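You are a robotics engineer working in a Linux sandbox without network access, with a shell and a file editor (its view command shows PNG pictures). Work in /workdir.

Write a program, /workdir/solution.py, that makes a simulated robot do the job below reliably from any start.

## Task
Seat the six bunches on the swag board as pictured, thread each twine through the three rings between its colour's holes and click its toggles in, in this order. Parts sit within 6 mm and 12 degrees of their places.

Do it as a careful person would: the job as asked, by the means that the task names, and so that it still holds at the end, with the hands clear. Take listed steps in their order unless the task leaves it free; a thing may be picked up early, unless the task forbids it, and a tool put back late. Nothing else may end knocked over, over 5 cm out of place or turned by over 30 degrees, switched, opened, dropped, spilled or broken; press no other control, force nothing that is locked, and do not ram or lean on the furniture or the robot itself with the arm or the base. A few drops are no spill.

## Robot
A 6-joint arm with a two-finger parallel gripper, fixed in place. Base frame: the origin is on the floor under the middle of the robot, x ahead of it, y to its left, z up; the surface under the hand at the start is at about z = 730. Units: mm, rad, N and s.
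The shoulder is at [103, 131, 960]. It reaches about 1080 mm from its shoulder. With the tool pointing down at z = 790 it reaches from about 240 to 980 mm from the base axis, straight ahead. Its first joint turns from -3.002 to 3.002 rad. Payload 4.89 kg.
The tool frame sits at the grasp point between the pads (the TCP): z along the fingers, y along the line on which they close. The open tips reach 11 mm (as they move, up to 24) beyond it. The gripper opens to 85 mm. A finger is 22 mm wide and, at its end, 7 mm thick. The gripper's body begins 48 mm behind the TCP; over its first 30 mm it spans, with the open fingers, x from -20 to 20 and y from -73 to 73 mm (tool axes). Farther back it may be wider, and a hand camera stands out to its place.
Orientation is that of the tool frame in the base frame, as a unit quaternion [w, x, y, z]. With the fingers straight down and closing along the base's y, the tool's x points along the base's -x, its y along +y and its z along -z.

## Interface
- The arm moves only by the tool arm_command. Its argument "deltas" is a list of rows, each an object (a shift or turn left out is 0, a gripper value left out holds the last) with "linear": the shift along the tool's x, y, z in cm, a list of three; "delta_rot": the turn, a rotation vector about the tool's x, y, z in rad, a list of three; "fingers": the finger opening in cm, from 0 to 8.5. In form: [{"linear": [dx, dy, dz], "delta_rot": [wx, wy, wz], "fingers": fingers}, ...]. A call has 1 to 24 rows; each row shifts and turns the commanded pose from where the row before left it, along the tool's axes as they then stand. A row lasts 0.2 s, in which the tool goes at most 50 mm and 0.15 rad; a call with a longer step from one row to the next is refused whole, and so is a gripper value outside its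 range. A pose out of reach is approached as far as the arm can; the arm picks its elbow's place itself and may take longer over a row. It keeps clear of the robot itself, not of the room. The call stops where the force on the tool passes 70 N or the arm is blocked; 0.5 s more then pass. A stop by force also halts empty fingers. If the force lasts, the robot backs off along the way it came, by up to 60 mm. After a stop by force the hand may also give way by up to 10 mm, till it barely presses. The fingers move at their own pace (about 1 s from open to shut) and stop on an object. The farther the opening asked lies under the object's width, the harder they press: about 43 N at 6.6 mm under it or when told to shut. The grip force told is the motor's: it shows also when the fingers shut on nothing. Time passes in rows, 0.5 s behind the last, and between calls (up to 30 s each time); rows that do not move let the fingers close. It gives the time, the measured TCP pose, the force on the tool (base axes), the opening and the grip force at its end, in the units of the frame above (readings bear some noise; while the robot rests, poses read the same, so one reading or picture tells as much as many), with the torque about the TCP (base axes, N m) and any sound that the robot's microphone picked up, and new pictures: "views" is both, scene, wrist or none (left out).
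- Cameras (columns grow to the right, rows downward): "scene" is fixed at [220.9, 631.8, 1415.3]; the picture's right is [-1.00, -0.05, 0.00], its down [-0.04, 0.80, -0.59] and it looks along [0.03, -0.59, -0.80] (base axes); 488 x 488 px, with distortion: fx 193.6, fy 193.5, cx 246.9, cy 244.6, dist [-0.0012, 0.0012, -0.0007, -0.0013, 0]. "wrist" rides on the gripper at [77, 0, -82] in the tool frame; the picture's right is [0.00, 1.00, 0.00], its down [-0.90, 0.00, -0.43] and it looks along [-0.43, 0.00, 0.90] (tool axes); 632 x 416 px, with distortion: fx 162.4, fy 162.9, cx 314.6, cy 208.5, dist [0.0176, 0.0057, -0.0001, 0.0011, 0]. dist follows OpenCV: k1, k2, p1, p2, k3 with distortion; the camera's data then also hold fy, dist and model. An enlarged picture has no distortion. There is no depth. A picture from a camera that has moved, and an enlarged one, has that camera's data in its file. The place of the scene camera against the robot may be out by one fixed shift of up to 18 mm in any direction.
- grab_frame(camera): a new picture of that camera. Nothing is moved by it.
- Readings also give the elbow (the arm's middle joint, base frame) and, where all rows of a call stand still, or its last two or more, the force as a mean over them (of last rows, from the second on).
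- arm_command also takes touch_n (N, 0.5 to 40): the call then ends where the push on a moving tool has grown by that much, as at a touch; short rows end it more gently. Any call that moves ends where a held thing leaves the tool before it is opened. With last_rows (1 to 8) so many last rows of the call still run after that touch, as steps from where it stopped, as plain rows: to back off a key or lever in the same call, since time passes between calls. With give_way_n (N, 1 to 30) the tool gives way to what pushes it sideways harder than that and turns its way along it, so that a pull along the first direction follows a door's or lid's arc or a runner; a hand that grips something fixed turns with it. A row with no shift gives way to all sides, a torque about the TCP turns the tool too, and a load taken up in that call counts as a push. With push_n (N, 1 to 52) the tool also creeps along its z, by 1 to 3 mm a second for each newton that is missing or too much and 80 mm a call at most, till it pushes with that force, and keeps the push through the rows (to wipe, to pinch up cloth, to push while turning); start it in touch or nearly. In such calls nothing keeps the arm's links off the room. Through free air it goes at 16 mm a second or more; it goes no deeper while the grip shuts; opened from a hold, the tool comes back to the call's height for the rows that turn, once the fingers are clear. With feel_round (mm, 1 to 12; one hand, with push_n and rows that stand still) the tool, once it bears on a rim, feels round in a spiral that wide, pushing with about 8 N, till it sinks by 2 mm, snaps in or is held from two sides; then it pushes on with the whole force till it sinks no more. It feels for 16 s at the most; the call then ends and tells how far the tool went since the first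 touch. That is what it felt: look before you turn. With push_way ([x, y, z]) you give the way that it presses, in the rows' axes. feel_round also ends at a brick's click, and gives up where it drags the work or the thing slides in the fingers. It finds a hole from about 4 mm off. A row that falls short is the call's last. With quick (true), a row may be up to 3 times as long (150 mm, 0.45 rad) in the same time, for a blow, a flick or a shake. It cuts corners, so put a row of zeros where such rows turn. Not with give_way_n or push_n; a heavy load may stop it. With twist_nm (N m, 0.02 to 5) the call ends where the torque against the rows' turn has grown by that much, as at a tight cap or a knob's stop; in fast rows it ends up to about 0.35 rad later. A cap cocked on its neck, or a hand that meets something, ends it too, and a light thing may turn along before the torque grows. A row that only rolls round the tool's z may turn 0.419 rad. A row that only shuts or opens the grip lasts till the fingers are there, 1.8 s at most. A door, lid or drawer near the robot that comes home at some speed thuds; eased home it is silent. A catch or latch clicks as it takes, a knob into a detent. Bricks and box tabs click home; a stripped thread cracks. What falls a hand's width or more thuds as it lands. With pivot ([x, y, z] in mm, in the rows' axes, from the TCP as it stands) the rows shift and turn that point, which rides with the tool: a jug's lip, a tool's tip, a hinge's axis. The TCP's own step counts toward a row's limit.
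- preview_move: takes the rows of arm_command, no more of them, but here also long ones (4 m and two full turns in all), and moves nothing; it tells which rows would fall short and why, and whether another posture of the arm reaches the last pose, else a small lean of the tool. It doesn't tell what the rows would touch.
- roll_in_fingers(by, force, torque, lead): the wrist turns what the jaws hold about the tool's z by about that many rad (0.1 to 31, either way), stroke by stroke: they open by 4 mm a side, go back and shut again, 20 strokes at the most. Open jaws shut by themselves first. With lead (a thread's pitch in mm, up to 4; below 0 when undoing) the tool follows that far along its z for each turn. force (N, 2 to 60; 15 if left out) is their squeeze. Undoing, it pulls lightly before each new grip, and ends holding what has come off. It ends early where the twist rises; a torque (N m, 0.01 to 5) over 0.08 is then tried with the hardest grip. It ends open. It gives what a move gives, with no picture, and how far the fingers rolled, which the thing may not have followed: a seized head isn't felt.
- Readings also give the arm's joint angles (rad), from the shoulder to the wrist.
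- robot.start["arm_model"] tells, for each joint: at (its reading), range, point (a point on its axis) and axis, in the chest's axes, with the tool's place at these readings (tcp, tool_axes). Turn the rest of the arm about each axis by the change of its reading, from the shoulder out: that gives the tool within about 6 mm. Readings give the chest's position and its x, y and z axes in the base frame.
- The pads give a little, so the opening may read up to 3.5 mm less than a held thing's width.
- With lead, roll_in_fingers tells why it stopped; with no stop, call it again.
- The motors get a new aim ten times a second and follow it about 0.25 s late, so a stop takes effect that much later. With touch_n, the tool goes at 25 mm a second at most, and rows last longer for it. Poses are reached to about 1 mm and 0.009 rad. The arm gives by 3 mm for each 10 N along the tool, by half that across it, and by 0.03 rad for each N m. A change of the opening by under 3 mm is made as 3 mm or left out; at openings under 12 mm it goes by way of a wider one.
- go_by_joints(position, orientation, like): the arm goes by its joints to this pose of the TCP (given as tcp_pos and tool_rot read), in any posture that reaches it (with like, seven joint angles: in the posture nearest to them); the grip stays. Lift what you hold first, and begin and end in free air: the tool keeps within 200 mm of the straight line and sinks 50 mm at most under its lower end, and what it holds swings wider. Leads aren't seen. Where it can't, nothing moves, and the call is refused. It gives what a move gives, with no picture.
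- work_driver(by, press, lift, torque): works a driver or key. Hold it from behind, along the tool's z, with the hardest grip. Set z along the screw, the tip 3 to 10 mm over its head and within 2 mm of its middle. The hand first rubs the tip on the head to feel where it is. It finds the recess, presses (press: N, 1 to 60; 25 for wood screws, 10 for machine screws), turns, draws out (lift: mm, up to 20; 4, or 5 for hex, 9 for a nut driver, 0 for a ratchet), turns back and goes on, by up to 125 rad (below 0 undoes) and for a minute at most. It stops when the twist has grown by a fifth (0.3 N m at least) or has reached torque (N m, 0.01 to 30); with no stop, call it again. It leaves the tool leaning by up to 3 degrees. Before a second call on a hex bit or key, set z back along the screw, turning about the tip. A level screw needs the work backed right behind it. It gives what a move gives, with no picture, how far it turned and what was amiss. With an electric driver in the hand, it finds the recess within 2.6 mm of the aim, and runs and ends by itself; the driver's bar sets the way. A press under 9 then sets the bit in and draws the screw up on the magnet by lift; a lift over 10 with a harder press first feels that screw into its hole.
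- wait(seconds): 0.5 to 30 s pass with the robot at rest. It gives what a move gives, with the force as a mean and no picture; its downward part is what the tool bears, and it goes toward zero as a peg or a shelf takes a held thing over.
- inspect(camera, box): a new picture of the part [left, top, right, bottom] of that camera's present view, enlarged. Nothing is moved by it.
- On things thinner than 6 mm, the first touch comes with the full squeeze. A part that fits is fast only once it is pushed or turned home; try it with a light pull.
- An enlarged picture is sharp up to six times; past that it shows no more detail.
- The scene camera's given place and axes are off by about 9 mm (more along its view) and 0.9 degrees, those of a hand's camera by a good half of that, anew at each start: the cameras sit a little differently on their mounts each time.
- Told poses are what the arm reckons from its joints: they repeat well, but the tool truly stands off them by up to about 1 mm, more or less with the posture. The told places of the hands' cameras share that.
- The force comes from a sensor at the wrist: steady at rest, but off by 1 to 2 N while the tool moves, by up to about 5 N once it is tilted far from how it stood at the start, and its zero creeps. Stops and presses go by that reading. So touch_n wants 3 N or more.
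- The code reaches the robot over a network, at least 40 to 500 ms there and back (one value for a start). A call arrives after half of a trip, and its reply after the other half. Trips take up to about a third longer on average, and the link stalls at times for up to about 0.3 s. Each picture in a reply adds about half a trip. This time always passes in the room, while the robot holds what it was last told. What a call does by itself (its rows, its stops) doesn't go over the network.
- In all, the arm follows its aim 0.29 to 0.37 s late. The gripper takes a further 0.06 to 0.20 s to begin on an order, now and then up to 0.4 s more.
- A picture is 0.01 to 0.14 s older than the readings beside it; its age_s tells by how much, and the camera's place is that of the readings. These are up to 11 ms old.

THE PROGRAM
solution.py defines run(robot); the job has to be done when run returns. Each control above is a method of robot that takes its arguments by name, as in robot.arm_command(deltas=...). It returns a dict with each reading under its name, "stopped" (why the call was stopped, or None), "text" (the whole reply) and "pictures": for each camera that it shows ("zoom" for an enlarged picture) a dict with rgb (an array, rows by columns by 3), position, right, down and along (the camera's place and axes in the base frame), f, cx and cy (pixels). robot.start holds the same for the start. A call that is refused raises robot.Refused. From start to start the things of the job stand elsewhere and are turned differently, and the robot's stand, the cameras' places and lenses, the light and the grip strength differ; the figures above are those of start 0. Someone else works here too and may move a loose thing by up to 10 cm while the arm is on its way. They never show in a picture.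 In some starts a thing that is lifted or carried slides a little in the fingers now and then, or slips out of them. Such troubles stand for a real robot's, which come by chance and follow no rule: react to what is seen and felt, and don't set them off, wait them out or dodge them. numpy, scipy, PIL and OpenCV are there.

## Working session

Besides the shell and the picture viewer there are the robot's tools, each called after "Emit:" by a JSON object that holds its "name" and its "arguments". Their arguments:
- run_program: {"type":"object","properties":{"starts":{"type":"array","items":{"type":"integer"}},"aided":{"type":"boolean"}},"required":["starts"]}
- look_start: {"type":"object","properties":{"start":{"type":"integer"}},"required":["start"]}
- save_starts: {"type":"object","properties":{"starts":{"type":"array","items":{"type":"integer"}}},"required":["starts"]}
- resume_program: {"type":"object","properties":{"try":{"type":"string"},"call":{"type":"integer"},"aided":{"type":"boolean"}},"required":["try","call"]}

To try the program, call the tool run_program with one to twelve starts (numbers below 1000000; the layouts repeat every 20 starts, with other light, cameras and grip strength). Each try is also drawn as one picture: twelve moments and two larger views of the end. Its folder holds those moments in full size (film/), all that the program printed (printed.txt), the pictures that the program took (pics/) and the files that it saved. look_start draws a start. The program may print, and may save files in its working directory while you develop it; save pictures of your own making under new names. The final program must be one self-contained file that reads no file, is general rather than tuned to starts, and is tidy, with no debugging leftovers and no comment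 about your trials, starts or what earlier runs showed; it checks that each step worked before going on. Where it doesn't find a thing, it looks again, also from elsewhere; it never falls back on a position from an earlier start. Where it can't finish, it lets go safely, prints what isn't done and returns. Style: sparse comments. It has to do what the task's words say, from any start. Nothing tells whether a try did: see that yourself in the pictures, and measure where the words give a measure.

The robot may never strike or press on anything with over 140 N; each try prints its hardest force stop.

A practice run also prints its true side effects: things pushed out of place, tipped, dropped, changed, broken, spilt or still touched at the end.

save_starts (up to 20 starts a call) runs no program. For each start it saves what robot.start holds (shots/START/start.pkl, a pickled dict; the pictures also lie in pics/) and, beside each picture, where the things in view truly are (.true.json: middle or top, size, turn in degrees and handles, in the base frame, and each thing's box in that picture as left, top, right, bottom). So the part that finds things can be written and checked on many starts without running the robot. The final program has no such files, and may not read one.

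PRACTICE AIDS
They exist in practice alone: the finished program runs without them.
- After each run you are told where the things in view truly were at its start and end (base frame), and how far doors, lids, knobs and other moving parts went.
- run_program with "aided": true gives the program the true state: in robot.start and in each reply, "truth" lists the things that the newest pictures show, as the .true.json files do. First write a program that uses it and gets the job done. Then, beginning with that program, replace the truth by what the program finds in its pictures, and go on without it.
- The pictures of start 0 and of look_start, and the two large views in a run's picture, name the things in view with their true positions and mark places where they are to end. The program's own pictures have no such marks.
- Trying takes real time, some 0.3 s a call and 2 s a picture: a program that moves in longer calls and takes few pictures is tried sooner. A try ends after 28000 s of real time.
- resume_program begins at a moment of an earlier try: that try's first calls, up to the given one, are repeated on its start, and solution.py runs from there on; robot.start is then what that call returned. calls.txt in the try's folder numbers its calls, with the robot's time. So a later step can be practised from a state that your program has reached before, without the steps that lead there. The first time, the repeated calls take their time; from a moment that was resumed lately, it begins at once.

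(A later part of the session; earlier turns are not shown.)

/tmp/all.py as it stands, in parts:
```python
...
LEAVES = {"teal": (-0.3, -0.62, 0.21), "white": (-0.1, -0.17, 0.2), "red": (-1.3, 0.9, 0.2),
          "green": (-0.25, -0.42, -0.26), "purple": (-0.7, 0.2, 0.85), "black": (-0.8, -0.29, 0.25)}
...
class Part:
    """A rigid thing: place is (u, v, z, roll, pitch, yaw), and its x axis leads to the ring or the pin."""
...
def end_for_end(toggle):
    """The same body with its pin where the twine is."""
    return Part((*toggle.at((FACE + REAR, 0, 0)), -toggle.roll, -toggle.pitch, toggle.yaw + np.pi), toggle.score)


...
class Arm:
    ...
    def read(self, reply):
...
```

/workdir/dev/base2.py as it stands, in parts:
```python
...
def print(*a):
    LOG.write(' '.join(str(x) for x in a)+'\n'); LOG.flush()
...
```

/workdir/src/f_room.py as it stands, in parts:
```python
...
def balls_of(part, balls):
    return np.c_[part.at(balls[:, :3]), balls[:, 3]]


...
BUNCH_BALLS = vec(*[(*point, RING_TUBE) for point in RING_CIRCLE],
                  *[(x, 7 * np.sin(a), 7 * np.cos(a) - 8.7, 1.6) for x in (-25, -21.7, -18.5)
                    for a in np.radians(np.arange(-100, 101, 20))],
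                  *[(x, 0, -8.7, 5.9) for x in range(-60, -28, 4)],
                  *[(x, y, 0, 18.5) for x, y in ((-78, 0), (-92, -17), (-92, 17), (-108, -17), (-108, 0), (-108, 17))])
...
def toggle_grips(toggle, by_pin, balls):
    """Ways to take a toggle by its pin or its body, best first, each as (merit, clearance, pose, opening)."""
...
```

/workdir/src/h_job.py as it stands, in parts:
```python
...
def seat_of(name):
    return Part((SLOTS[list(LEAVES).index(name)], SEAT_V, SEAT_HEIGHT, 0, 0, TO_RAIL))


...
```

```bash
cd /workdir; cat src/d_toggle.py; cat dev/t_cmp.py; cat dev/e12.py; cat dev/mk; cat dev/inj.py; cat dev/sm; cat dev/f
```

```text
# ---------------------------------------------------------------- seeing the toggles

# Along a toggle's axis: where the twine enters, where the taper ends, the face, the end of the pin.
REAR, SHOULDER, FACE, PIN_END = -16.0, -9.7, 14.6, 25.0
TOGGLE_FLAT, TOGGLE_RIDGE, PIN_RADIUS = 6.5, 7.5, 3.0


def prism(*sections):
    return vec(*[(x, radius * np.sin(a), radius * np.cos(a)) for x, radius in sections
                 for a in np.radians(np.arange(0, 360, 60))])


TOGGLE_BODY = prism((REAR, 4.0), (SHOULDER, TOGGLE_RIDGE), (FACE, TOGGLE_RIDGE))
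TOGGLE_PIN = prism((FACE, 3.2), (PIN_END, 3.2))
COMPASS = vec(*[(np.cos(a), np.sin(a)) for a in np.radians(np.arange(0, 360, 12))])


def ring_solids(rings, tube):
    solids = []
    for ring in rings:
        middles = ring.at([RING_RADIUS * vec(np.cos(a), 0, np.sin(a)) for a in np.radians(np.arange(0, 361, 20))])
        ball = tube * np.vstack([SIX_WAYS, box_corners(*[(-0.58, 0.58)] * 3)])
        solids += [np.vstack([a + ball, b + ball]) for a, b in zip(middles, middles[1:])]
    return solids


def twine_colour(view, colour):
    """From -1 to 1: whether each pixel has the twine's colour and is not the table."""
    _, redness, blueness = np.moveaxis(view.tones, -1, 0)
    if colour == "red":
        lead = np.minimum(redness + 0.9 * blueness - 0.36, 0.6 * redness - blueness + 0.1)
    else:
        pixels = np.stack(np.meshgrid(*[np.arange(size) for size in view.rgb.shape[1::-1]]), -1)
        outside = (np.abs(view.on_level(pixels, 0)[..., :2]) > vec(*BOARD_HALF) - 2).any(-1)
        table = blueness[outside & (blueness > 0.3) & (blueness < 0.65)]
        bluer = 2.5 * (blueness - (np.median(table) if len(table) > 500 else 0.5) - 0.1)
        lead = np.minimum(np.where(outside, bluer, blueness - 0.5 * redness - 0.48), 0.05 - redness)
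    return np.clip(lead / 0.1, 0, 1) + np.clip((lead + 0.1) / 0.08, -1, 0)


def toggle_evidence(view, colour, rings):
    """Like twine_colour, but neutral on the discs and where a ring or the hand may hide a toggle."""
    evidence = twine_colour(view, colour)
    circle = (DISC_RADIUS + 1.2) * np.c_[COMPASS, np.zeros(len(COMPASS))]
    discs = view.covered_by([hole_place(i) + circle for i, hole in enumerate(HOLES)
                             if hole[0] == colour and view.shows(view.project(hole_place(i)), -150)])
    near = [ring for ring in rings if view.shows(view.project(ring.middle), -150)]
    hidden = np.maximum(view.covered_by(ring_solids(near, RING_TUBE + 1.0)), 1 - view.free)
    return np.float32(np.where(evidence > 0, evidence * (1 - discs), evidence * (1 - hidden)))


def outline_of(view, places, corners):
    """The outline of a convex solid at each of the places, as columns and rows."""
    pixels = view.project(places[:, None, :3] + corners @ spin(*places[:, 3:].T).transpose(0, 2, 1))
    outline = np.take_along_axis(pixels, (pixels @ COMPASS.T).argmax(1)[..., None], 1)
    return outline[:, None, :, 0], outline[:, None, :, 1]


def spans(x, y, rows):
    """From which column to which each of the rows runs within an outline."""
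    share = (rows[..., None] - y) / (np.roll(y, -1, -1) - y + 1e-9)
    crossings, crosses = x + share * (np.roll(x, -1, -1) - x), (share >= 0) & (share <= 1)
    return np.where(crosses, crossings, 1e4).min(-1), np.where(crosses, crossings, -1e4).max(-1)


def silhouette_sum(view, running_sum, places, corners):
    """The sum of an image over a solid less what the pin hides, from the image's running sum along its rows."""
    x, y = outline_of(view, places, corners)
    top, height = y.min(-1), np.ptp(y, axis=-1)
    rows = top + height * (np.arange(40) + 0.5) / 40
    left, right = spans(x, y, rows)
    pin_left, pin_right = spans(*outline_of(view, places, TOGGLE_PIN), rows)
    facing = ((view.eye - places[:, :3]) * spin(*places[:, 3:].T)[..., 0]).sum(1, keepdims=True) > FACE
    pin_left = np.clip(pin_left, left, right)
    pin_right = np.where(facing & (corners is TOGGLE_BODY), np.clip(pin_right, pin_left, right), pin_left)
    ends = np.stack([left, pin_left, pin_right, right]) - 0.5
    sums = view.sample(running_sum, np.stack([ends, np.broadcast_to(rows, ends.shape)], -1))
    return (sums[1] - sums[0] + sums[3] - sums[2]).mean(1) * height[:, 0]


class ToggleMatch:
    """A score for places of a toggle: the area of its colour that it covers less that of other colours."""

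    def __init__(self, views, colour, rings, near):
        self.views, self.near = views, near
        self.evidence = [toggle_evidence(view, colour, rings) for view in views]
        for image in self.evidence:
            image[[0, -1]] = 0
        self.sums = [np.cumsum(image, 1) for image in self.evidence]
        self.coloured = [np.cumsum(np.maximum(image, 0), 1) for image in self.evidence]
        self.plain = [np.cumsum(np.minimum(image, 0), 1) for image in self.evidence]

    def area(self, images, places, corners=TOGGLE_BODY):
        return np.array([silhouette_sum(view, image, places, corners) / view.scale_at(self.near) ** 2
                         for view, image in zip(self.views, images)])

    def __call__(self, places):
        lowest = places[:, 2] + np.minimum(SHOULDER * np.sin(places[:, 4]), FACE * np.sin(places[:, 4]))
        sunk = np.maximum(floor_under(places) + 6.0 * np.cos(places[:, 4]) - lowest, 0)
        return self.area(self.sums, places).mean(0) - 30 * sunk

    def quality(self, place):
        """Near 1 if every view shows the toggle's colour all over the toggle."""
        places = np.array([place])
        coloured, plain = self.area(self.coloured, places), self.area(self.plain, places)
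        return float(((coloured + plain) / np.maximum(coloured - plain, 150)).min())

    def sense(self, place):
        """Above 0 if the twine leaves the toggle at its rear, below 0 if at its pin."""
        places = np.array([place])
        twine, pin = prism((REAR - 1, 2.5), (REAR - 7, 3.5)), prism((FACE + 3, 2.5), (FACE + 9, 3.5))
        return float((self.area(self.coloured, places, twine) - self.area(self.coloured, places, pin)).mean())


def fit_toggle(match, start, reach=4.0):
    spread = vec(1, 1, 1, 0.04, 0.06, 0.06)
    place, _ = search(match, start, reach * spread, 8, 80)
    rolled = [search(match, (*place[:3], roll, *place[4:]), spread, 6, 60) for roll in (-0.35, 0, 0.35)]
    place, _ = search(match, max(rolled, key=lambda fit: fit[1])[0], 0.7 * spread * vec(1, 1, 1, 4, 1, 1), 9, 80)
    return Part(place, match.quality(place))


def toggle_spots(view, colour, rings, z=TOGGLE_FLAT):
    """Where a view shows patches of that colour which are too thick for twine, thickest first."""
    thickness = cv2.distanceTransform(np.uint8(toggle_evidence(view, colour, rings) > 0.3), cv2.DIST_L2, 5)
    rows, columns = np.nonzero(thickness > 1.5)
    spots = view.on_level(np.c_[columns, rows], z)
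    radii = thickness[rows, columns] * ((spots - view.eye) @ view.axes[:, 2]) / view.f
    found = []
    while len(radii) and radii.max() > 3.0 and len(found) < 12:
        around = np.linalg.norm(spots - spots[radii.argmax()], axis=1) < 22
        found.append(np.average(spots[around], axis=0, weights=radii[around] ** 3))
        spots, radii = spots[~around], radii[~around]
    return found


def lying_flat(toggle):
    """The toggle set square on the board or on the rail, or None if it does not lie so."""
    for floor in (floor_under(toggle.middle), RAIL_TOP):
        if abs(toggle.middle[2] - floor - TOGGLE_FLAT - 0.5) < 3.0 and abs(toggle.pitch) < 0.14:
            return Part((*toggle.middle[:2], floor + TOGGLE_FLAT, 0, 0, toggle.yaw), toggle.score)
    return None


def end_for_end(toggle):
    """The same body with its pin where the twine is."""
    return Part((*toggle.at((FACE + REAR, 0, 0)), -toggle.roll, -toggle.pitch, toggle.yaw + np.pi), toggle.score)


def toggle_at_spot(views, colour, rings, spot):
    """The toggle near a spot seen in the first view, whatever its height and direction."""
    match = ToggleMatch(views, colour, rings, spot)
    ray = (views[0].eye - spot) / (views[0].eye - spot)[2]
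    places = vec(*[(*(spot + ray * (z - spot[2]) + along * vec(np.cos(yaw), np.sin(yaw), 0)), 0, pitch, yaw)
                   for z, pitch in ((floor_under(spot) + 6.5, 0), (12, -0.4), (12, 0.4), (17, -0.8), (17, 0.8),
                                    (21, 0), (31, -1.5))
                   for yaw in np.radians(np.arange(0, 360, 15)) for along in (-7, 0, 7)])
    first = fit_toggle(match, places[np.argmax(match(places))])
    second = fit_toggle(match, end_for_end(first).place, 2.0)
    toggle = max(first, second, key=lambda part: match(part.place[None])[0] + 2 * match.sense(part.place))
    if flat := lying_flat(toggle):
        return Part(search(match, flat.place, vec(1, 1, 0, 0, 0, 0.05), 6, 60)[0], toggle.score)
    return toggle


exec(open('/workdir/dev/data.py').read())
new=toggle_grips
src=open('/workdir/src_bak_036/f_room.py').read()
exec(src[src.index('def toggle_grips'):src.index('def open_space')]); old=toggle_grips
balls=np.vstack([balls_of(seat_of(n),BUNCH_BALLS) for n in LEAVES])
for u,v,y in ((-228.8,119,-1),(-137.8,120.5,0.3),(228.3,120.3,-177.6),(233.5,119.9,-177.6),(-235,120.7,0),(60.2,115.7,133.8)):
    t=Part((u,v,6.5,0,0,np.radians(y)))
    print(u,v,y)
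    for nm,f in (('old',old),('new',new)):
        o=[]
        for n,g in (('body',f(t,False,balls)),('pin',f(t,True,balls)),('tw',f(end_for_end(t),True,balls))):
            o.append((n,round(max(x[1] for x in g[:6]),1),round(max(x[1] for x in g),1)))
        print('   ',nm,o)
@guarded
def run(robot):
    import json
    name,mode,who,seated,guess=json.load(open('/workdir/dev/args.json'))
    job=resumed(robot,*frame_of(name))
    job.seated=set(seated); job.bunches={n:seat_of(n) for n in seated}
    if mode=='seat':
        job.bunches[who]=Part((*guess,0,0,TO_RAIL)); job.seat(who)
    if mode=='thread':
        lead=TWINES[who][0]; job.toggles[lead]=Part((*guess,0,0,np.pi)); job.find_twine=lambda c:None
        job.thread(who)
    if mode=='plug':
        for h,g in zip(who,guess): job.toggles[h]=Part((*g,0,0,TO_RAIL))
        for h in who: job.plug(h)
    job.survey(); log('END',things())
#!/bin/bash
cd /workdir; cat src/[a-h]_*.py dev/hook.py dev/hook2.py dev/res.py dev/${1:-full}.py > solution.py; python3 -m pyflakes solution.py 2>/dev/null | head; python3 -c "import ast;ast.parse(open('solution.py').read())"
_carry=Job.carry
class _Inj: rng=None; p=0.08; left=8
def _carry2(s,*goals,**k):
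    a=s.arm
    if _Inj.rng is None: _Inj.rng=np.random.default_rng(int(a.robot.start['pictures']['wrist']['rgb'].sum())+int(open('/workdir/dev/seed').read()))
    if a.opening>2 and _Inj.left>0 and 'touch_n' not in k and _Inj.rng.random()<_Inj.p:
        poses=a.route(list(map(a.in_range,goals)),6.0,0.06); i=int(_Inj.rng.integers(1,len(poses))); _Inj.left-=1
        sub=poses[1:i+1]; a.move(*(sub[::-1][::3][::-1]),step=20)
        log('DROP at',a.pose.tip,np.degrees(a.pose.angles),_who())
        a.set_fingers(a.opening+9); a.move(a.aim.shifted(8*UP)); a.set_fingers(0)
        return False
    return _carry(s,*goals,**k)
Job.carry=_carry2
_run=run
def run(robot):
    t0=time.process_time(); jobs=[]
    init=Job.__init__
    def i2(s,r): jobs.append(s); init(s,r)
    Job.__init__=i2
    try:
        _run(_Proxy(robot)); log('DONE' if not jobs[0].left_to_do() else 'FAILED '+str(jobs[0].left_to_do()))
    except Exception:
        log('CRASH',traceback.format_exc()); print('CRASH')
    job=jobs[0]; a=job.arm
    log('FRAME',a.frame.origin.round(2).tolist(),np.degrees(a.frame.yaw),a.mount.round(4).tolist(),'cpu',time.process_time()-t0)
    for s in (-1,1):
        job.go(Pose((200*s,20,150),TO_RAIL)); a.look(vec((410*s,-100,0),(0,170,0)),20)
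    log('END',things())
#!/bin/bash
# sm RUNNO : one-line summary per start
for d in /workdir/runs/$1_start*; do f=$d/log.txt
echo "$(basename $d): $(grep -E '^(DONE|FAILED|CRASH)' $f) | seats $(grep -c '>> .* place_bunch' $f) feed $(grep -c '>> .* feed' $f) draw $(grep -c '>> .* draw' $f) fetch $(grep -c '>> .* fetch' $f) tow $(grep -c '>> .* tow' $f) roll $(grep -c '>> .* roll_over' $f) line $(grep -c '>> .* line_up' $f) ins $(grep -c '>> .* insert' $f) press $(grep -c '>> .* press_home' $f) snap $(grep -c 'snap' $f) miss $(grep -c 'take = None' $f) drop $(grep -c ^DROP $f) lost $(grep -c -E 'STOP.*(left|slip|lost)' $f) short $(grep -c 'STOP None' $f) cannot $(grep -c CANNOT $f) $(grep -o 'cpu [0-9]*' $f)"
done
#!/bin/bash
sed -e 's/array//g; s/  */ /g; s/stopped in row/row/; s/the force on the tool changed by as much as was aske\?/touch/; s/ toggle err/ e/; s/measure_toggle/mt/; s/\] \[-\?[0-9. ]*\] r.*$/]/; s/the held thing left the tool.*/LOST/' | grep -v -E 'best_grip = None|twine_runs.*True|CANNOT|(feed|insert) = True$|(tow|roll_over|line_up) = ' | cut -c1-${1:-150}
```

```bash
cd /workdir; cat src/e_arm.py; diff src_bak_036/f_room.py src/f_room.py; diff src_bak_036/h_job.py src/h_job.py
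```

```text
# ---------------------------------------------------------------- the arm

WRIST_LENGTH, WRIST_ASIDE, WRIST_LINK = 242.0, 134.0, 100.0
TWIST_LIMIT = 3.0
FOREARM_HEIGHT = 92.0


class Pose:
    """Where the middle of the shut fingertips is, and how the tool is turned (see pointing_down)."""

    def __init__(self, tip, yaw, tilt=0.0, roll=0.0):
        self.tip, self.angles = np.array(tip, float), vec(yaw, tilt, roll)
        self.axes = pointing_down(yaw, tilt, roll)
        self.tcp = self.tip - TIP * self.axes[:, 2]

    @classmethod
    def of(cls, tip, axes):
        yaw = heading(np.cross(UP, axes[:, 1]))
        rest = pointing_down(yaw).T @ axes
        return cls(tip, yaw, np.arctan2(rest[0, 2], rest[0, 0]), np.arctan2(rest[2, 1], rest[1, 1]))

    @classmethod
    def viewing(cls, target, distance, yaw, slant=0.0, tilt=0.0, roll=0.0):
        """The camera is that far from the target; a positive slant puts it toward the fingers in the picture."""
        axes = pointing_down(yaw, tilt, roll)
        eye = target - distance * axes @ vec(-np.sin(slant), 0, np.cos(slant))
        return cls(eye + axes @ (TIP * UP - CAMERA_IN_TOOL), yaw, tilt, roll)

    def at(self, tip):
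        return Pose(tip, *self.angles)

    def shifted(self, shift):
        return self.at(self.tip + shift)

    def at_height(self, z):
        return self.at(vec(self.tip[0], self.tip[1], z))

    def at_least(self, z):
        return self.at_height(max(self.tip[2], z))

    def is_near(self, other):
        return np.linalg.norm(self.tip - other.tip) < 1.5 and np.abs(self.axes - other.axes).max() < 0.03

    def to_tool(self, points):
        return (points - self.tip) @ self.axes

    def from_tool(self, points):
        return self.tip + points @ self.axes.T

    def hand(self, opening):
        """The gripper as convex solids."""
        gap, solids = opening / 2, []
        for side in (-1, 1):
            pad = box_corners((-11.3, 11.3), (gap - 0.3, gap + 7.5), (0.3, -38))
            back = np.vstack([box_corners((-9, 9), (gap + 5, gap + 13), (-10,)),
                              box_corners((-14, 14), (gap + 3, gap + 22), (-40,))])
            links = np.vstack([box_corners((-20, 20), (gap - 1, gap + 36), (-36,)),
                               box_corners((-22, 22), (0, 75), (-85,))])
            solids += [self.from_tool(part * vec(1, side, 1)) for part in (pad, back, links)]
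        return solids


class Arm:
    def __init__(self, robot):
        self.robot, self.frame, self.mount = robot, Frame(), np.zeros(6)
        self.lens = robot.start["pictures"]["wrist"]
        self.shoulder = np.array(robot.start["arm_model"]["point"][0], float)
        self.snaps = 0
        self.read(robot.start)
        self.aim = self.pose

    def read(self, reply):
        self.reply = reply
        w, x, y, z = reply["tool_rot"]
        axes = self.frame.axes.T @ Rotation.from_quat([x, y, z, w]).as_matrix()
        self.pose = Pose.of(self.frame.from_base(reply["tcp_pos"]) + TIP * axes[:, 2], axes)
        self.force = np.array(reply["force"]) @ self.frame.axes
        self.opening = reply["opening"]
        self.snaps += any(line.startswith("heard") and "snap" in line for line in reply["text"].splitlines())
        return reply

    def use_frame(self, frame):
        tip, (yaw, tilt, roll) = self.frame.to_base(self.aim.tip), self.aim.angles
        self.aim = Pose(frame.from_base(tip), yaw + self.frame.yaw - frame.yaw, tilt, roll)
        self.frame = frame
        self.read(self.reply)

    def wrist(self, pose):
        """The middle of the wrist, and the direction from there to the forearm's end."""
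        middle = pose.tcp - WRIST_LENGTH * pose.axes[:, 2]
        x, y, _ = middle - self.frame.from_base(self.shoulder)
        pan = np.arctan2(y, x) - np.arcsin(min(WRIST_ASIDE / np.hypot(x, y), 1))
        return middle, unit(np.cross(vec(-np.sin(pan), np.cos(pan), 0), pose.axes[:, 2]))

    def twist(self, pose):
        """How far the last joint is from the middle of its range."""
        inward = self.wrist(pose)[1] @ pose.axes
        return float(np.arctan2(inward[1], inward[0]))

    def in_range(self, pose):
        twist = self.twist(pose)
        return Pose(pose.tip, pose.angles[0] - twist + np.clip(twist, -TWIST_LIMIT, TWIST_LIMIT), *pose.angles[1:])

    def can(self, *goals):
        """Whether the arm can go through the goals with its forearm well above the work."""
        if any(middle[2] + WRIST_LINK * inward[2] < FOREARM_HEIGHT for middle, inward in map(self.wrist, goals)):
            return False
        rows = self.rows(self.route(goals, 250.0, 0.55))
        return len(rows) <= 24 and "short" not in self.robot.preview_move(deltas=rows)["text"]

    def path(self, start, goal, step, turn_step):
        change = goal.angles - start.angles
        twisted = self.twist(goal) - self.twist(start)
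        change[0] = twisted + wrap(change[0] - twisted)
        way = np.linalg.norm(goal.tip - start.tip) + TIP * np.abs(change[1:]).sum()
        way += TIP * abs(change[0]) * max(np.abs(start.angles[1:]).sum(), np.abs(goal.angles[1:]).sum())
        count = int(np.ceil(max(way / step, np.abs(change).sum() / turn_step, 1)))
        return [Pose(start.tip + (goal.tip - start.tip) * share, *(start.angles + change * share))
                for share in np.arange(1, count + 1) / count]

    def route(self, goals, step, turn_step):
        poses = [self.aim]
        for goal in goals:
            poses += self.path(poses[-1], goal, step, turn_step)
        return poses

    @staticmethod
    def rows(poses):
        return [{"linear": ((b.tcp - a.tcp) @ a.axes / 10).tolist(), "delta_rot": rotvec_of(a.axes.T @ b.axes).tolist()}
                for a, b in zip(poses, poses[1:])]

    def move(self, *goals, step=40.0, turn_step=0.14, fingers=None, **options):
        """Go through the goals; True if the tool got there without being stopped."""
        poses = self.route(goals, step, turn_step)
        rows = self.rows(poses) + ([] if options else [{}])
        if fingers is not None:
            rows[0]["fingers"] = fingers / 10
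        for first in range(0, len(rows), 24):
            reply = self.read(self.robot.arm_command(deltas=rows[first:first + 24], **options))
            aim = poses[min(first + 24, len(poses) - 1)]
            off, tilted = self.pose.tip - aim.tip, rotvec_of(self.pose.axes @ aim.axes.T)
            if reply["stopped"] or np.linalg.norm(off) > 3.5 or np.linalg.norm(tilted) > 0.04:
                pressing = not reply["stopped"] and np.linalg.norm(self.force) > 7
                self.aim = aim if pressing else self.pose
                return False
        self.aim = Pose.of(aim.tip + 0.5 * off, turn(0.3 * tilted) @ aim.axes)
        return True

    def feel_round(self, way):
        """Push that way and feel round in a spiral till the held thing sinks in."""
        self.read(self.robot.arm_command(deltas=[{}], push_n=8, feel_round=5, push_way=(way @ self.aim.axes).tolist()))
        self.aim = self.pose

    def set_fingers(self, opening):
        self.read(self.robot.arm_command(deltas=[{"fingers": opening / 10}]))
        return self.opening

    def camera(self):
        """A view without a picture, for where the hand camera now stands."""
        start = self.robot.start
        w, x, y, z = start["tool_rot"]
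        change = self.frame.axes @ self.pose.axes @ Rotation.from_quat([x, y, z, w]).as_matrix().T
        moved = {name: change @ self.lens[name] for name in ("right", "down", "along")}
        moved["position"] = self.frame.to_base(self.pose.tcp) + change @ (self.lens["position"] - start["tcp_pos"])
        return View({**self.lens, **moved}, self.frame, self.mount)

    def look(self, points=None, margin=0.0):
        """The hand camera's picture, enlarged to the given points and a margin round them."""
        if points is None:
            return self.view_of(self.robot.grab_frame(camera="wrist")["pictures"]["wrist"])
        points = np.atleast_2d(points)
        pixels = self.camera().project(np.vstack([points + margin * side for side in SIX_WAYS]))
        size = np.array(self.lens["rgb"].shape[1::-1], float)
        low, high = np.clip(pixels.min(0), 0, size), np.clip(pixels.max(0), 0, size)
        half = size / 2 * np.clip(((high - low) / size).max(), 1 / 6, 1)
        middle = np.clip((low + high) / 2, half, size - half)
        box = [int(round(value)) for value in (*(middle - half), *(middle + half))]
        return self.view_of(self.robot.inspect(camera="wrist", box=box)["pictures"]["zoom"])

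    def view_of(self, picture):
        return View(picture, self.frame, self.mount, self.pose.hand(self.opening))


9,10c9,10
< # Fingertips that reach less far below a toggle's axis may ride up over its facets.
< BODY_DEPTH = 3.7
---
> # Fingertips that reach less far below a toggle's axis may ride up over its facets or off its pin.
> BODY_DEPTH, PIN_DEPTH = 3.7, 4.5
107c107
<                 for depth in (1.0, 2.5, 4.0, 6.0):
---
>                 for depth in (0.0, 1.0, 1.8, 2.5, 3.2, 4.0) if by_pin else (1.0, 2.5, 4.0, 6.0):
110,111c110,111
<                     held = np.clip(np.minimum(-local[:, 2], FINGER_HALF_WIDTH - np.abs(local[:, 0])), 0, 3)
<                     length = held.mean() / 3 * (last - first)
---
>                     inside = np.minimum(-local[:, 2], FINGER_HALF_WIDTH - np.abs(local[:, 0]))
>                     length = np.clip(inside, 0, 3).mean() / 3 * (last - first)
114c114,115
<                         shallow = 0 if by_pin else max(BODY_DEPTH - depth, 0)
---
>                         reach = -local[inside > 0, 2].mean() if by_pin else depth
>                         shallow = max((PIN_DEPTH if by_pin else BODY_DEPTH) - reach, 0)
116c117
<     opening = 12.0 if by_pin else 20.0
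---
>     opening, shut = (12.0, 2 * PIN_RADIUS) if by_pin else (20.0, 2 * TOGGLE_FLAT)
117a119
>     room = np.minimum(room, clearances(poses, shut, balls) + 1)
122,125c124,134
< def open_space(point, balls):
<     """How far a point is from the balls and, seen from above, from the rails."""
<     rails = [box_distance(point[:2], vec(u0, v0), vec(u1, v1)) for u0, u1, v0, v1, _ in RAILS]
<     return min(*rails, *(np.linalg.norm(balls[:, :3] - point, axis=1) - balls[:, 3]))
---
> def room_gained(toggle, along, shift, balls):
>     """About how much farther from the rails and the balls a toggle gets when it is shifted at a point of its length."""
>     def room(line):
>         rails = [box_distance(line[:, :2], vec(u0, v0), vec(u1, v1)) for u0, u1, v0, v1, _ in RAILS]
>         others = (np.linalg.norm(balls[:, :3] - line[:, None], axis=2) - balls[:, 3]).min(1)
>         return min(np.min(rails), 25) + np.minimum(others, 40).mean()
> 
>     stations = vec(-14, 4, 23)
>     before = toggle.middle + np.outer(stations, toggle.axis)
>     swing = np.outer((stations - along) * (along - 3) / 500, shift - shift @ toggle.axis * toggle.axis)
>     return 3 * (room(before + (shift + swing) / 3) - room(before))
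128,129c137,138
< def toggle_pushes(toggle, balls):
<     """Short level pushes on a toggle with the shut fingertips, each as (merit, first pose, last pose)."""
---
> def toggle_strokes(toggle, balls, urge):
>     """Short strokes of the shut fingertips that push a toggle or drag it by its top, as (merit, start, end)."""
135,140c144,151
<         gain = open_space(point + (length - 4) * way, balls) - open_space(point, balls)
<         for (turned, ahead, wide), aside, rise in product(faces, (0, -1, 1), (-0.7, 0, 0.5)):
<             tip = point - (radius + ahead + 2) * way + aside * wide * across + rise * radius * UP
<             starts.append(Pose(tip, yaw + turned))
<             ends.append(starts[-1].shifted(length * way))
<             gains.append(gain - 0.7 * abs(aside) - 4 * rise)
---
>         gain = room_gained(toggle, along, (length - 4) * way, balls)
>         for (turned, ahead, wide), aside in product(faces, (0, -1, 1)):
>             beside, top = radius + ahead + 2, radius + 1.1
>             for behind, rise, sink, effect in ((beside, -0.35 * radius, 0, 1), (beside, 0.4 * radius, 0, 0.8),
>                                                (ahead - 3, top, 4, 0.6), (2 - ahead, top, 4, 0.3)):
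>                 starts.append(Pose(point - behind * way + aside * wide * across + rise * UP, yaw + turned))
>                 ends.append(starts[-1].shifted(length * way - sink * UP))
>                 gains.append(effect * (gain + urge) - 0.7 * abs(aside))
99a100,104
>     def measure_board_again(self):
>         """The board lies loose and may have been pushed a little."""
>         self.go(Pose((0, 0, 160), TO_RAIL), fingers=30)
>         measure_board(self.arm)
> 
207c212,214
<         for _ in range(10):
---
>         for attempt in range(12):
>             if attempt == 4:
>                 self.measure_board_again()
253a261,263
>         # A bunch that has left its seat may hide it.
>         for name in [name for name, bunch in self.bunches.items() if apart(bunch.middle, near) < 70]:
>             self.seat(name)
295,297c305,308
<                  toggle_grips(end_for_end(toggle) if part == "twine" else toggle, part != "body", balls)[:6]]
<         for _, gap, pose, opening, part in sorted(grips, key=lambda grip: -grip[0]):
<             if gap > least_gap and self.can_reach(pose):
---
>                  toggle_grips(end_for_end(toggle) if part == "twine" else toggle, part != "body", balls)
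>                  if grip[1] > least_gap]
>         for _, _, pose, opening, part in sorted(grips, key=lambda grip: -grip[0])[:12]:
>             if self.can_reach(pose):
389c400
<             off = np.abs(ends[:, 1] - CHANNEL_MIDDLE)
---
>             off = np.abs(ends[:, 1] - CHANNEL_MIDDLE) * (abs(toggle.axis[1]) < 0.57)
398,401c409,412
<         """Push a toggle a little toward open space, each time in a somewhat different way."""
<         arm = self.arm
<         pushes = sorted(toggle_pushes(toggle, self.obstacles(hole)), key=lambda push: self.random.normal(-push[0], 0.7))
<         for _, start, end in pushes[:10]:
---
>         """Push or drag a toggle a little toward open space; after tries in vain, in ever more varied ways."""
>         arm, spread = self.arm, min(0.7 + 0.3 * self.vain_tries, 3)
>         strokes = toggle_strokes(toggle, self.obstacles(hole), 5 * spread)
>         for _, start, end in sorted(strokes, key=lambda stroke: self.random.normal(-stroke[0], spread))[:10]:
403c414
<             start, end = (Pose(pose.tip, pose.angles[0] + flip) for pose in (start, end))
---
>             start, end = (Pose((*pose.tip[:2], end.tip[2]), pose.angles[0] + flip) for pose in (start, end))
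405,407c416,419
<                 if arm.move(start, step=4, touch_n=3):
<                     arm.move(end, step=1.5, touch_n=8)
<                     arm.move(arm.aim.shifted(0.2 * (start.tip - end.tip)), step=2)
---
>                 arm.move(start, step=3, touch_n=3)
>                 if arm.pose.tip[2] < start.tip[2] + 4.5:
>                     arm.move(end.at_least(arm.pose.tip[2] - 2.5), step=1.5, touch_n=12)
>                     arm.move(arm.aim.shifted(0.2 * (start.tip - end.tip) + 3 * UP), step=2)
439c451
<         """Bring a toggle into a ring, pin first, and leave it resting on its rear; True if it got there."""
---
>         """Bring a toggle into a ring, pin first, and leave it resting on its rear."""
443c455
<             return False
---
>             return
467d478
<         return entered
480c491
<         if (self.carry(start.shifted(4 * slope + 2 * UP), start.shifted(clear), step=5)
---
>         if (self.carry(start.shifted(4 * slope + 2 * UP), start.shifted(clear), step=5, touch_n=8)
512,513d522
<         for name in names:
<             self.seat(name)
516c525
<         for _ in range(50):
---
>         for _ in range(80):
527c536
<             elif not self.feed(lead, toggle, grip, ring):
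---
>             else:
528a538
>                 self.feed(lead, toggle, grip, self.bunches[names[passed]])
612c622,624
<         for attempt in range(24):
---
>         for attempt in range(30):
>             if attempt == 8:
>                 self.measure_board_again()
```

```bash
cd /workdir; cat > dev/t_cmp2.py <<'E'
exec(open('/workdir/dev/data.py').read())
cur=open('/workdir/src/f_room.py').read()
def variant(s):
    g=dict(globals()); exec(s[s.index('def toggle_grips'):s.index('def room_gained') if 'def room_gained' in s else s.index('def open_space')],g); return g['toggle_grips']
vs={'old':variant(open('/workdir/src_bak_036/f_room.py').read()),'cur':variant(cur),'+2':variant(cur.replace('shut, balls) + 1)','shut, balls) + 2)')),'none':variant(cur.replace('shut, balls) + 1)','shut, balls) + 100)'))}
balls=np.vstack([balls_of(seat_of(n),BUNCH_BALLS) for n in LEAVES])
for u,v,y in ((-228.8,119,-1),(-137.8,120.5,0.3),(228.3,120.3,-177.6),(233.5,119.9,-177.6),(-235,120.7,0),(60.2,115.7,133.8)):
    t=Part((u,v,6.5,0,0,np.radians(y)))
    print(u,v,y)
    for nm,f in vs.items():
        o=[]
        for n,g in (('body',f(t,False,balls)),('pin',f(t,True,balls)),('tw',f(end_for_end(t),True,balls))):
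            o.append((n,round(float(max(x[1] for x in g[:6])),1),round(float(max(x[1] for x in g)),1)))
        print('   ',nm,o)
E
python3 dev/t_cmp2.py
```

```text
-228.8 119 -1
    old [('body', -1.9, -1.7), ('pin', -0.7, -0.7), ('tw', -0.5, -0.4)]
    cur [('body', -1.9, -1.7), ('pin', -2.6, -1.1), ('tw', -2.0, -0.6)]
    +2 [('body', -1.9, -1.7), ('pin', -2.6, -1.1), ('tw', -2.0, -0.6)]
    none [('body', -1.9, -1.7), ('pin', -2.6, -1.1), ('tw', -2.0, -0.6)]
-137.8 120.5 0.3
    old [('body', -2.5, -2.0), ('pin', -0.8, -0.8), ('tw', -0.6, 0.2)]
    cur [('body', -2.5, -2.0), ('pin', -2.1, -1.3), ('tw', -0.7, 0.0)]
    +2 [('body', -2.5, -2.0), ('pin', -2.1, -1.3), ('tw', -0.7, 0.0)]
    none [('body', -2.5, -2.0), ('pin', -2.1, -1.3), ('tw', -0.7, 0.0)]
228.3 120.3 -177.6
    old [('body', -2.2, -2.0), ('pin', -0.5, -0.5), ('tw', -0.4, -0.2)]
    cur [('body', -2.2, -2.0), ('pin', -2.9, -1.2), ('tw', -1.7, -0.4)]
    +2 [('body', -2.2, -2.0), ('pin', -2.9, -1.2), ('tw', -1.7, -0.4)]
    none [('body', -2.2, -2.0), ('pin', -2.9, -1.2), ('tw', -1.7, -0.4)]
233.5 119.9 -177.6
    old [('body', -1.9, -1.8), ('pin', 1.0, 1.0), ('tw', -1.6, -1.6)]
    cur [('body', -1.9, -1.8), ('pin', 1.0, 1.1), ('tw', -1.9, -1.6)]
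    +2 [('body', -1.9, -1.8), ('pin', 1.0, 1.1), ('tw', -1.9, -1.6)]
    none [('body', -1.9, -1.8), ('pin', 1.0, 1.1), ('tw', -1.9, -1.6)]
-235 120.7 0
    old [('body', -2.7, -2.0), ('pin', 1.3, 1.3), ('tw', -2.4, -2.3)]
    cur [('body', -2.7, -2.0), ('pin', 1.3, 1.3), ('tw', -2.2, -2.2)]
    +2 [('body', -2.7, -2.0), ('pin', 1.3, 1.3), ('tw', -2.2, -2.2)]
    none [('body', -2.7, -2.0), ('pin', 1.3, 1.3), ('tw', -2.2, -2.2)]
60.2 115.7 133.8
    old [('body', -2.1, -1.6), ('pin', -2.8, -2.8), ('tw', -3.5, -3.5)]
    cur [('body', -2.1, -1.6), ('pin', -2.8, -2.8), ('tw', -4.1, -3.8)]
    +2 [('body', -2.1, -1.6), ('pin', -2.8, -2.8), ('tw', -3.5, -3.5)]
    none [('body', -2.1, -1.6), ('pin', -2.8, -2.8), ('tw', -3.5, -3.5)]
```

```bash
cd /workdir; python3 - <<'E'
p='src/f_room.py'; s=open(p).read()
s=s.replace("for depth in (0.0, 1.0, 1.8, 2.5, 3.2, 4.0) if by_pin else (1.0, 2.5, 4.0, 6.0):","for depth in (1.0, 1.8, 2.5, 3.2, 4.0, 5.0, 6.0) if by_pin else (1.0, 2.5, 4.0, 6.0):")
open(p,'w').write(s)
E
python3 dev/t_cmp2.py | grep -v -E '\+2|none'
cat > dev/t_cmp3.py <<'E'
exec(open('/workdir/dev/data.py').read())
balls=np.vstack([balls_of(seat_of(n),BUNCH_BALLS) for n in LEAVES])
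import time
for u,v,y in ((-228.8,119,-1),(-137.8,120.5,0.3),(228.3,120.3,-177.6)):
    t=Part((u,v,6.5,0,0,np.radians(y))); t0=time.time()
    g=[x for x in toggle_grips(t,True,balls) if x[1]>-1]
    print(u,v,y,len(g),time.time()-t0)
    for m,gap,p,o in g[:4]: print('  ',round(m,1),round(gap,1),p.tip.round(1),np.degrees(p.angles).round())
E
python3 dev/t_cmp3.py
```

```text
-228.8 119 -1
    old [('body', -1.9, -1.7), ('pin', -0.7, -0.7), ('tw', -0.5, -0.4)]
    cur [('body', -1.9, -1.7), ('pin', -1.7, -0.7), ('tw', -2.0, -0.1)]
-137.8 120.5 0.3
    old [('body', -2.5, -2.0), ('pin', -0.8, -0.8), ('tw', -0.6, 0.2)]
    cur [('body', -2.5, -2.0), ('pin', -2.3, -0.5), ('tw', -0.7, 0.2)]
228.3 120.3 -177.6
    old [('body', -2.2, -2.0), ('pin', -0.5, -0.5), ('tw', -0.4, -0.2)]
    cur [('body', -2.2, -2.0), ('pin', -2.0, -0.3), ('tw', -1.6, 0.2)]
233.5 119.9 -177.6
    old [('body', -1.9, -1.8), ('pin', 1.0, 1.0), ('tw', -1.6, -1.6)]
    cur [('body', -1.9, -1.8), ('pin', 0.9, 1.1), ('tw', -1.9, -1.6)]
-235 120.7 0
    old [('body', -2.7, -2.0), ('pin', 1.3, 1.3), ('tw', -2.4, -2.3)]
    cur [('body', -2.7, -2.0), ('pin', 1.3, 1.3), ('tw', -2.6, -1.6)]
60.2 115.7 133.8
    old [('body', -2.1, -1.6), ('pin', -2.8, -2.8), ('tw', -3.5, -3.5)]
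    cur [('body', -2.1, -1.6), ('pin', -2.8, -2.8), ('tw', -4.3, -3.3)]
-228.8 119 -1 3 1.2012479305267334
   -0.8 -0.7 [-200.3  118.5    8.1] [-1. 36.  0.]
   -2.0 -0.7 [-199.4  118.5    8.9] [-1. 36.  0.]
   -2.3 -0.7 [-200.9  118.5    8.9] [-1. 36.  0.]
-137.8 120.5 0.3 4 1.1718895435333252
   -0.9 -0.8 [-109.3  120.6    8.1] [ 0. 36.  0.]
   -2.1 -0.5 [-109.9  120.6    8.9] [ 0. 36.  0.]
   -2.2 -0.9 [-108.4  120.7    8.9] [ 0. 36.  0.]
   -2.3 -0.7 [-109.9  120.3    8.9] [ 0. 36.  8.]
228.3 120.3 -177.6 4 1.1490027904510498
   -0.6 -0.5 [199.8 119.1   8.1] [-178.   36.    0.]
   -1.6 -0.3 [198.9 119.1   8.9] [-178.   36.    0.]
   -2.1 -0.5 [200.4 119.1   8.9] [-178.   36.    0.]
   -2.7 -1.0 [200.4 118.8   8.9] [-178.   36.   -8.]
```

```bash
cd /workdir; cat dev/sh.py; grep -E '^[^#]|STOP' runs/045_start60/log.txt | dev/f | tail -40; ls runs/045_start60 | head -100 | tr '\n' ' '
```

```text
import sys,cv2,numpy as np
# usage: sh.py run cols scale n n n
run=sys.argv[1]; cols=int(sys.argv[2]); scale=float(sys.argv[3])
ims=[]
for n in sys.argv[4:]:
    r=run
    if ':' in n: r,n=n.split(':')
    i=cv2.imread(f'/workdir/runs/{r}/v{int(n):03d}.jpg'); ims.append((n,i))
H=max(j.shape[0] for _,j in ims);Wd=max(j.shape[1] for _,j in ims)
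out=[]
for n,i in ims:
    i=cv2.resize(cv2.copyMakeBorder(i,0,H-i.shape[0],0,Wd-i.shape[1],0),None,fx=scale,fy=scale,interpolation=cv2.INTER_AREA)
    cv2.putText(i,n,(3,14),0,0.5,(0,255,255),1,cv2.LINE_AA); out.append(i)
while len(out)%cols: out.append(np.zeros_like(out[0]))
cv2.imwrite('/workdir/pics/a.png',np.vstack([np.hstack(out[i:i+cols]) for i in range(0,len(out),cols)]))
<< #126 measure_bunch = [262.4 -42.9 18.1] r-0 p-0.0 y89.9 s0.78 | fern err [0.7 1.2 0.3] 0 0
<< #126 find_bunch = [262.4 -42.9 18.1] r-0 p-0.0 y89.9 s0.78 | fern err [0.7 1.2 0.3] 0 0
>> #126 place_bunch green [262.4 -42.9 18.1] r-0 p-0.0 y89.9 s0.78 False
<< #130 take = Hold([-0.1 -0. 1.8],-0)
#134 move [ 95.1 128.1 17.6] [90. -0. -0.] err [-0.3 -0.6 2.2] F [-0.7 0.3 1.3] o 4.8 STOP row 6: touch 265.8
<< #136 place_bunch = True
<< #140 measure_bunch = [ 95.7 127.7 17.8] r0 p-0.4 y89.8 s0.78 | fern err [1.5 1.3 0.4] 0 0
>> #140 seat purple
>> #140 find_bunch purple
<< #146 measure_bunch = [-163.6 -43.3 17.6] r0 p-0.2 y93.8 s0.76 | heather err [0.3 1.5 0. ] 4 0
<< #146 find_bunch = [-163.6 -43.3 17.6] r0 p-0.2 y93.8 s0.76 | heather err [0.3 1.5 0. ] 4 0
>> #146 place_bunch purple [-163.6 -43.3 17.6] r0 p-0.2 y93.8 s0.76 False
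<< #150 take = Hold([ 0.8 -0. 2.4],0)
#154 move [185.1 127.4 18.2] [90. 0. 0.] err [-0.4 0.1 1.9] F [0.3 0.1 0.7] o 4.8 STOP row 6: touch 306.5
<< #156 place_bunch = True
<< #160 measure_bunch = [185.6 127.9 17.8] r0 p-0.1 y89.9 s0.76 | heather err [0.9 1.5 0.2] 0 0
>> #160 seat black
>> #160 find_bunch black
<< #166 measure_bunch = [ 52.5 -43.2 17.7] r0 p0.2 y89.9 s0.77 | eucalyptus err [ 0.8 1.6 -0.2] 0 0
<< #166 find_bunch = [ 52.5 -43.2 17.7] r0 p0.2 y89.9 s0.77 | eucalyptus err [ 0.8 1.6 -0.2] 0 0
>> #166 place_bunch black [ 52.5 -43.2 17.7] r0 p0.2 y89.9 s0.77 False
<< #170 take = Hold([ 0.1 -0. 2.6],-0)
#174 move [275. 127.6 18.4] [90. -0. 0.] err [-0.1 -0.3 1.7] F [-0.4 0.1 0.7] o 4.8 STOP row 5: touch 344.8
<< #176 place_bunch = True
<< #180 measure_bunch = [275.9 127.6 18. ] r0 p-0.3 y90.0 s0.77 | eucalyptus err [0.9 1.3 0.6] 0 0
>> #180 survey
>> #184 thread red
<< #188 mt = [-343.4 -134.5 6.5] r0 p0.0 y-89.9 s0.98 | red e [ 1. -0.1 0.8] 0 90
>> #189 seat teal
<< #193 measure_bunch = [-274.4 128. 17.7] r0 p-0.1 y89.7 s0.76 | willow err [1.1 0.9 0. ] 0 0
>> #193 feed 1 [-343.4 -134.5 6.5] r0 p0.0 y-89.9 s0.98 Pose([-343.4 -124. 2.8],[270.1 0. 0. ]) [-274.4 128. 17.7] r0 p-0.1 y89.7 s0.76
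<< #198 take = Hold([10.3 0. -4.3],-0)
DROP at [-342.8 -124.5 26.5] [-90. -0.1 -0.1] work/g/thread/g/feed
<< #206 mt = None
>> #208 survey 0.00
>> #212 survey 60.00
<< #218 mt = None
FAILED ['thread the red twine', 'thread the blue twine', 'click in the outer red toggle', 'click in the inner red toggle', 'click in the inner blue to
FRAME [509.22, -260.25, 741.25] 45.013090081486496 [2.6202, 1.6268, -1.2937, -0.0033, -0.008, 0.0013] cpu 31.547363933000003
END [('willow', ([-275.7, 75.3, 17.7]), 0, 0), ('bud', ([-185.2, 73.9, 17.7]), 0, 0), ('berry', ([-95.4, 74.6, 17.7]), 0, 0), ('fern', ([94.1, 74.6, 1
calls.txt film film.png log.txt pics printed.txt solution.py v001.jpg v001.pkl v002.jpg v002.pkl v003.jpg v003.pkl v004.jpg v004.pkl v005.jpg v005.pkl v006.jpg v006.pkl v007.jpg v007.pkl v008.jpg v008.pkl v009.jpg v009.pkl v010.jpg v010.pkl v011.jpg v011.pkl v012.jpg v012.pkl v013.jpg v013.pkl v014.jpg v014.pkl v015.jpg v015.pkl v016.jpg v016.pkl v017.jpg v017.pkl v018.jpg v018.pkl v019.jpg v019.pkl v020.jpg v020.pkl v021.jpg v021.pkl v022.jpg v022.pkl v023.jpg v023.pkl v024.jpg v024.pkl v025.jpg v025.pkl v026.jpg v026.pkl v027.jpg v027.pkl v028.jpg v028.pkl v029.jpg v029.pkl v030.jpg v030.pkl v031.jpg v031.pkl v032.jpg v032.pkl v033.jpg v033.pkl v034.jpg v034.pkl v035.jpg v035.pkl v036.jpg v036.pkl v037.jpg v037.pkl v038.jpg v038.pkl v039.jpg v039.pkl v040.jpg v040.pkl v041.jpg v041.pkl v042.jpg v042.pkl v043.jpg v043.pkl v044.jpg v044.pkl v045.jpg v045.pkl v046.jpg v046.pkl v047.jpg 
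```

```bash
cd /workdir; cat dev/hook.py dev/hook2.py dev/res.py dev/data.py
```

```text
# ======== development hooks ========
import pickle, time, os, sys, traceback
np.set_printoptions(suppress=True, precision=1, linewidth=200)
_LOG = open('log.txt', 'w')
def log(*a):
    _LOG.write(' '.join(str(x) for x in a) + '\n'); _LOG.flush()
class _Dev: arm=None; truth=[]; n=0; calls=0
def _who():
    return '/'.join(f.name for f in traceback.extract_stack()[:-2] if f.name not in ('<module>','run','_run','<listcomp>','<lambda>') and f.filename==_who.__code__.co_filename)[-60:]
def things(word=''):
    a=_Dev.arm
    return [(t['name'].replace('ringed ','').replace(' bunch',''), a.frame.from_base(t['centre']), None if 'yaw' not in t else round(float(np.degrees(wrap(np.radians(t['yaw'])-a.frame.yaw)))), t.get('tilt')) for t in _Dev.truth if word in t['name']]
class _Proxy:
    def __init__(s, r): s._r=r; s.start=dict(r.start); s.Refused=r.Refused; s._fix()
    def _fix(s):
        if 'wrist' not in (s.start.get('pictures') or {}):
            s.start.update({k:v for k,v in s._r.wait(seconds=0.5).items() if k!='arm_model'}); s.start['pictures']=s._r.grab_frame(camera='wrist')['pictures']
    def __getattr__(s, k):
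        def f(**kw):
            rep=getattr(s._r,k)(**kw); _Dev.calls+=1
            if rep.get('truth') is not None and rep.get('pictures'): _Dev.truth=rep['truth']
            extra=[l for l in rep['text'].split('\n') if 'sound' in l or 'heard' in l]
            if extra: log('   SOUND',extra)
            return rep
        return f
def show(p): return f'{p.middle} r{np.degrees(p.roll):.0f} p{np.degrees(p.pitch):.1f} y{np.degrees(wrap(p.yaw)):.1f} s{p.score:.2f}'
def _wrap():
    init,move,look,setf=Arm.__init__,Arm.move,Arm.look,Arm.set_fingers
    def _init(s,r): _Dev.arm=s; init(s,r)
    def _move(s,*g,**k):
        ok=move(s,*g,**k); e=s.pose.tip-g[-1].tip
        log(f'#{_Dev.calls} move',g[-1].tip,np.round(np.degrees(g[-1].angles)),'err',e,'F',s.force,'o',s.opening,'' if ok else 'STOP '+str(s.reply['stopped'])[:70],s.reply['t'])
        return ok
    def _setf(s,o):
        r=setf(s,o); log(f'#{_Dev.calls} fingers',o,r,s.reply['grasp_force'],'F',s.force); return r
    def _look(s,*a,**k):
        v=look(s,*a,**k); _Dev.n+=1; v.n=_Dev.n
        pic={a:b for a,b in v.picture.items() if a!='rgb'}
        cv2.imwrite(f'v{v.n:03d}.jpg',v.rgb[:,:,::-1],[cv2.IMWRITE_JPEG_QUALITY,97,cv2.IMWRITE_JPEG_SAMPLING_FACTOR,cv2.IMWRITE_JPEG_SAMPLING_FACTOR_444])
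        pickle.dump(dict(pic=pic,origin=s.frame.origin,yaw=s.frame.yaw,mount=s.mount,tip=s.pose.tip,angles=s.pose.angles,opening=s.opening,truth=things(),who=_who(),tag=getattr(_Dev,'tag','')),open(f'v{v.n:03d}.pkl','wb'))
        log(f'#{_Dev.calls} look v{v.n:03d}',_who()); return v
    Arm.__init__,Arm.move,Arm.look,Arm.set_fingers=_init,_move,_look,_setf
_wrap()

def _fmt(r):
    if isinstance(r,Part): return show(r)
    if isinstance(r,Hold): return f'Hold({r.offset},{np.degrees(r.lean):.0f})'
    if isinstance(r,Pose): return f'Pose({r.tip},{np.degrees(r.angles)})'
    if isinstance(r,(float,np.floating)): return f'{r:.2f}'
    if isinstance(r,(list,tuple)): return '['+', '.join(map(_fmt,r[:4]))+']'
    if callable(r) or isinstance(r,View): return '_'
    return str(r)
def _truth_near(r):
    if not isinstance(r,Part) or not _Dev.truth: return ''
    t=min([t for t in things() if 'twine' not in t[0] and 'board' not in t[0]],key=lambda t:min(np.linalg.norm(t[1]-r.at((4.5,0,0))),np.linalg.norm(t[1]-r.at((-51.8,0,0)))+(999 if 'toggle' in t[0] else 0)),default=None)
    if t is None: return ''
    return f" | {t[0]} err {(r.at((4.5,0,0)) if 'toggle' in t[0] else r.at((-51.8,0,0)))-t[1]} {t[2]} {t[3]}"
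def _trace(cls,names):
    for n in names:
        def mk(n,f):
            def g(s,*a,**k):
                if n in _ENTER: log(f'>> #{_Dev.calls} {n}',*[_fmt(x) for x in a])
                r=f(s,*a,**k)
                if n not in _ENTER or r is not None: log(f'<< #{_Dev.calls} {n} =',_fmt(r)+_truth_near(r))
                return r
            return g
        setattr(cls,n,mk(n,getattr(cls,n)))
_ENTER={'seat','place_bunch','survey','find_bunch','fetch','feed','draw','lay','plug','insert','press_home','thread','tow','roll_over','line_up','nudge'}
_trace(Job,[n for n in sorted(_ENTER|{'measure_bunch','measure_toggle','take','lift_in_hole','best_grip','twine_runs_through'}) if hasattr(Job,n)])
_take=Job.take
def _take2(s,part,grip,opening,widths,still):
    def st(v):
        r=still(v)
        if not r: log('NOT THERE')
        return r
    return _take(s,part,grip,opening,widths,st)
Job.take=_take2
_can=Arm.can
def _can2(s,*g):
    r=_can(s,*g)
    if not r: log('CANNOT',_fmt(g[-1]))
    return r
Arm.can=_can2
def _save(job,name):
    pickle.dump(dict(origin=job.arm.frame.origin,yaw=job.arm.frame.yaw,mount=job.arm.mount,bunches={k:v.place for k,v in job.bunches.items()},toggles={k:v.place for k,v in job.toggles.items()}),open(name,'wb'))
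def resumed(robot, origin, yaw, mount):
    job=Job(_Proxy(robot)); a=job.arm
    a.use_frame(Frame(origin,np.radians(yaw))); a.mount=vec(*mount)
    job.bunches={n:seat_of(n) for n in LEAVES}; job.seated=set(LEAVES)
    return job
S3=([494.87,-25.53,741.3],90.0185,[2.9661,0.0979,-3.1292,0.0052,0.0059,0.0101])
def guarded(f):
    def run(robot):
        try: f(robot); log('DONE')
        except Failed as e: log('FAILED',e); print('FAILED',e)
        except Exception: log('CRASH',traceback.format_exc()); print('CRASH')
    return run
def frame_of(run):
    import ast
    l=[x for x in open(f'/workdir/runs/{run}/log.txt') if x.startswith('FRAME')][0]
    o=ast.literal_eval(l[l.index('['):l.index(']')+1]); r=l[l.index(']')+1:]
    return o,float(r.split()[0]),ast.literal_eval(r[r.index('['):r.index(']')+1])
import glob,pickle,os,time,sys
for f in sorted(glob.glob('/workdir/src/[a-h]_*.py')): exec(compile(open(f).read(),f,'exec'))
np.set_printoptions(suppress=True,precision=1,linewidth=200)
def loadv(f):
    d=pickle.load(open(f,'rb')); pic=dict(d['pic']); pic['rgb']=cv2.imread(f[:-3]+'jpg')[:,:,::-1].copy()
    v=View(pic,Frame(d['origin'],d['yaw']),d['mount']); v.d=d; v.name=f.split('/')[-2]+'/'+f.split('/')[-1][:-4]
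    v.pose=Pose(d['tip'],*d['angles']); v.hand=v.pose.hand(d['opening']); v.opening=d['opening']; return v
def select(pat,test):
    return [f for f in sorted(glob.glob('/workdir/runs/'+pat+'/v*.pkl')) if test(pickle.load(open(f,'rb')))]
def sheet(ims,cols,scale,out='a',names=None):
    ims=[np.ascontiguousarray(i if i.ndim==3 else np.dstack([i]*3)) for i in ims]
    H=max(j.shape[0] for j in ims);Wd=max(j.shape[1] for j in ims)
    ims=[cv2.resize(cv2.copyMakeBorder(i,0,H-i.shape[0],0,Wd-i.shape[1],0),None,fx=scale,fy=scale,interpolation=cv2.INTER_AREA) for i in ims]
    if names:
        for n,i in zip(names,ims): cv2.putText(i,str(n),(3,12),0,0.4,(255,255,0),1,cv2.LINE_AA)
    while len(ims)%cols: ims.append(np.zeros_like(ims[0]))
    cv2.imwrite(f'/workdir/pics/{out}.png',np.vstack([np.hstack(ims[i:i+cols]) for i in range(0,len(ims),cols)])[:,:,::-1])
PIN=prism((FACE,3),(PIN_END,3))
def draw(v,t,img=None,col=(0,255,0)):
    img=v.rgb.copy() if img is None else img
    for body in (TOGGLE_BODY,PIN):
        h=cv2.convexHull(np.float32(v.project(t.at(body))))
        cv2.polylines(img,[np.int32(h*8)],True,col,1,cv2.LINE_AA,3)
    return img
def crop(v,img,p,mm=32,size=300):
    c=v.project(p); r=mm*v.scale_at(p)
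    M=np.float32([[size/2/r,0,size/2-c[0]*size/2/r],[0,size/2/r,size/2-c[1]*size/2/r]])
    return cv2.warpAffine(img,M,(size,size))
def show(p): return f'{p.middle} r{np.degrees(p.roll):.0f} p{np.degrees(p.pitch):.1f} y{np.degrees(wrap(p.yaw)):.1f} s{p.score:.2f}'
```

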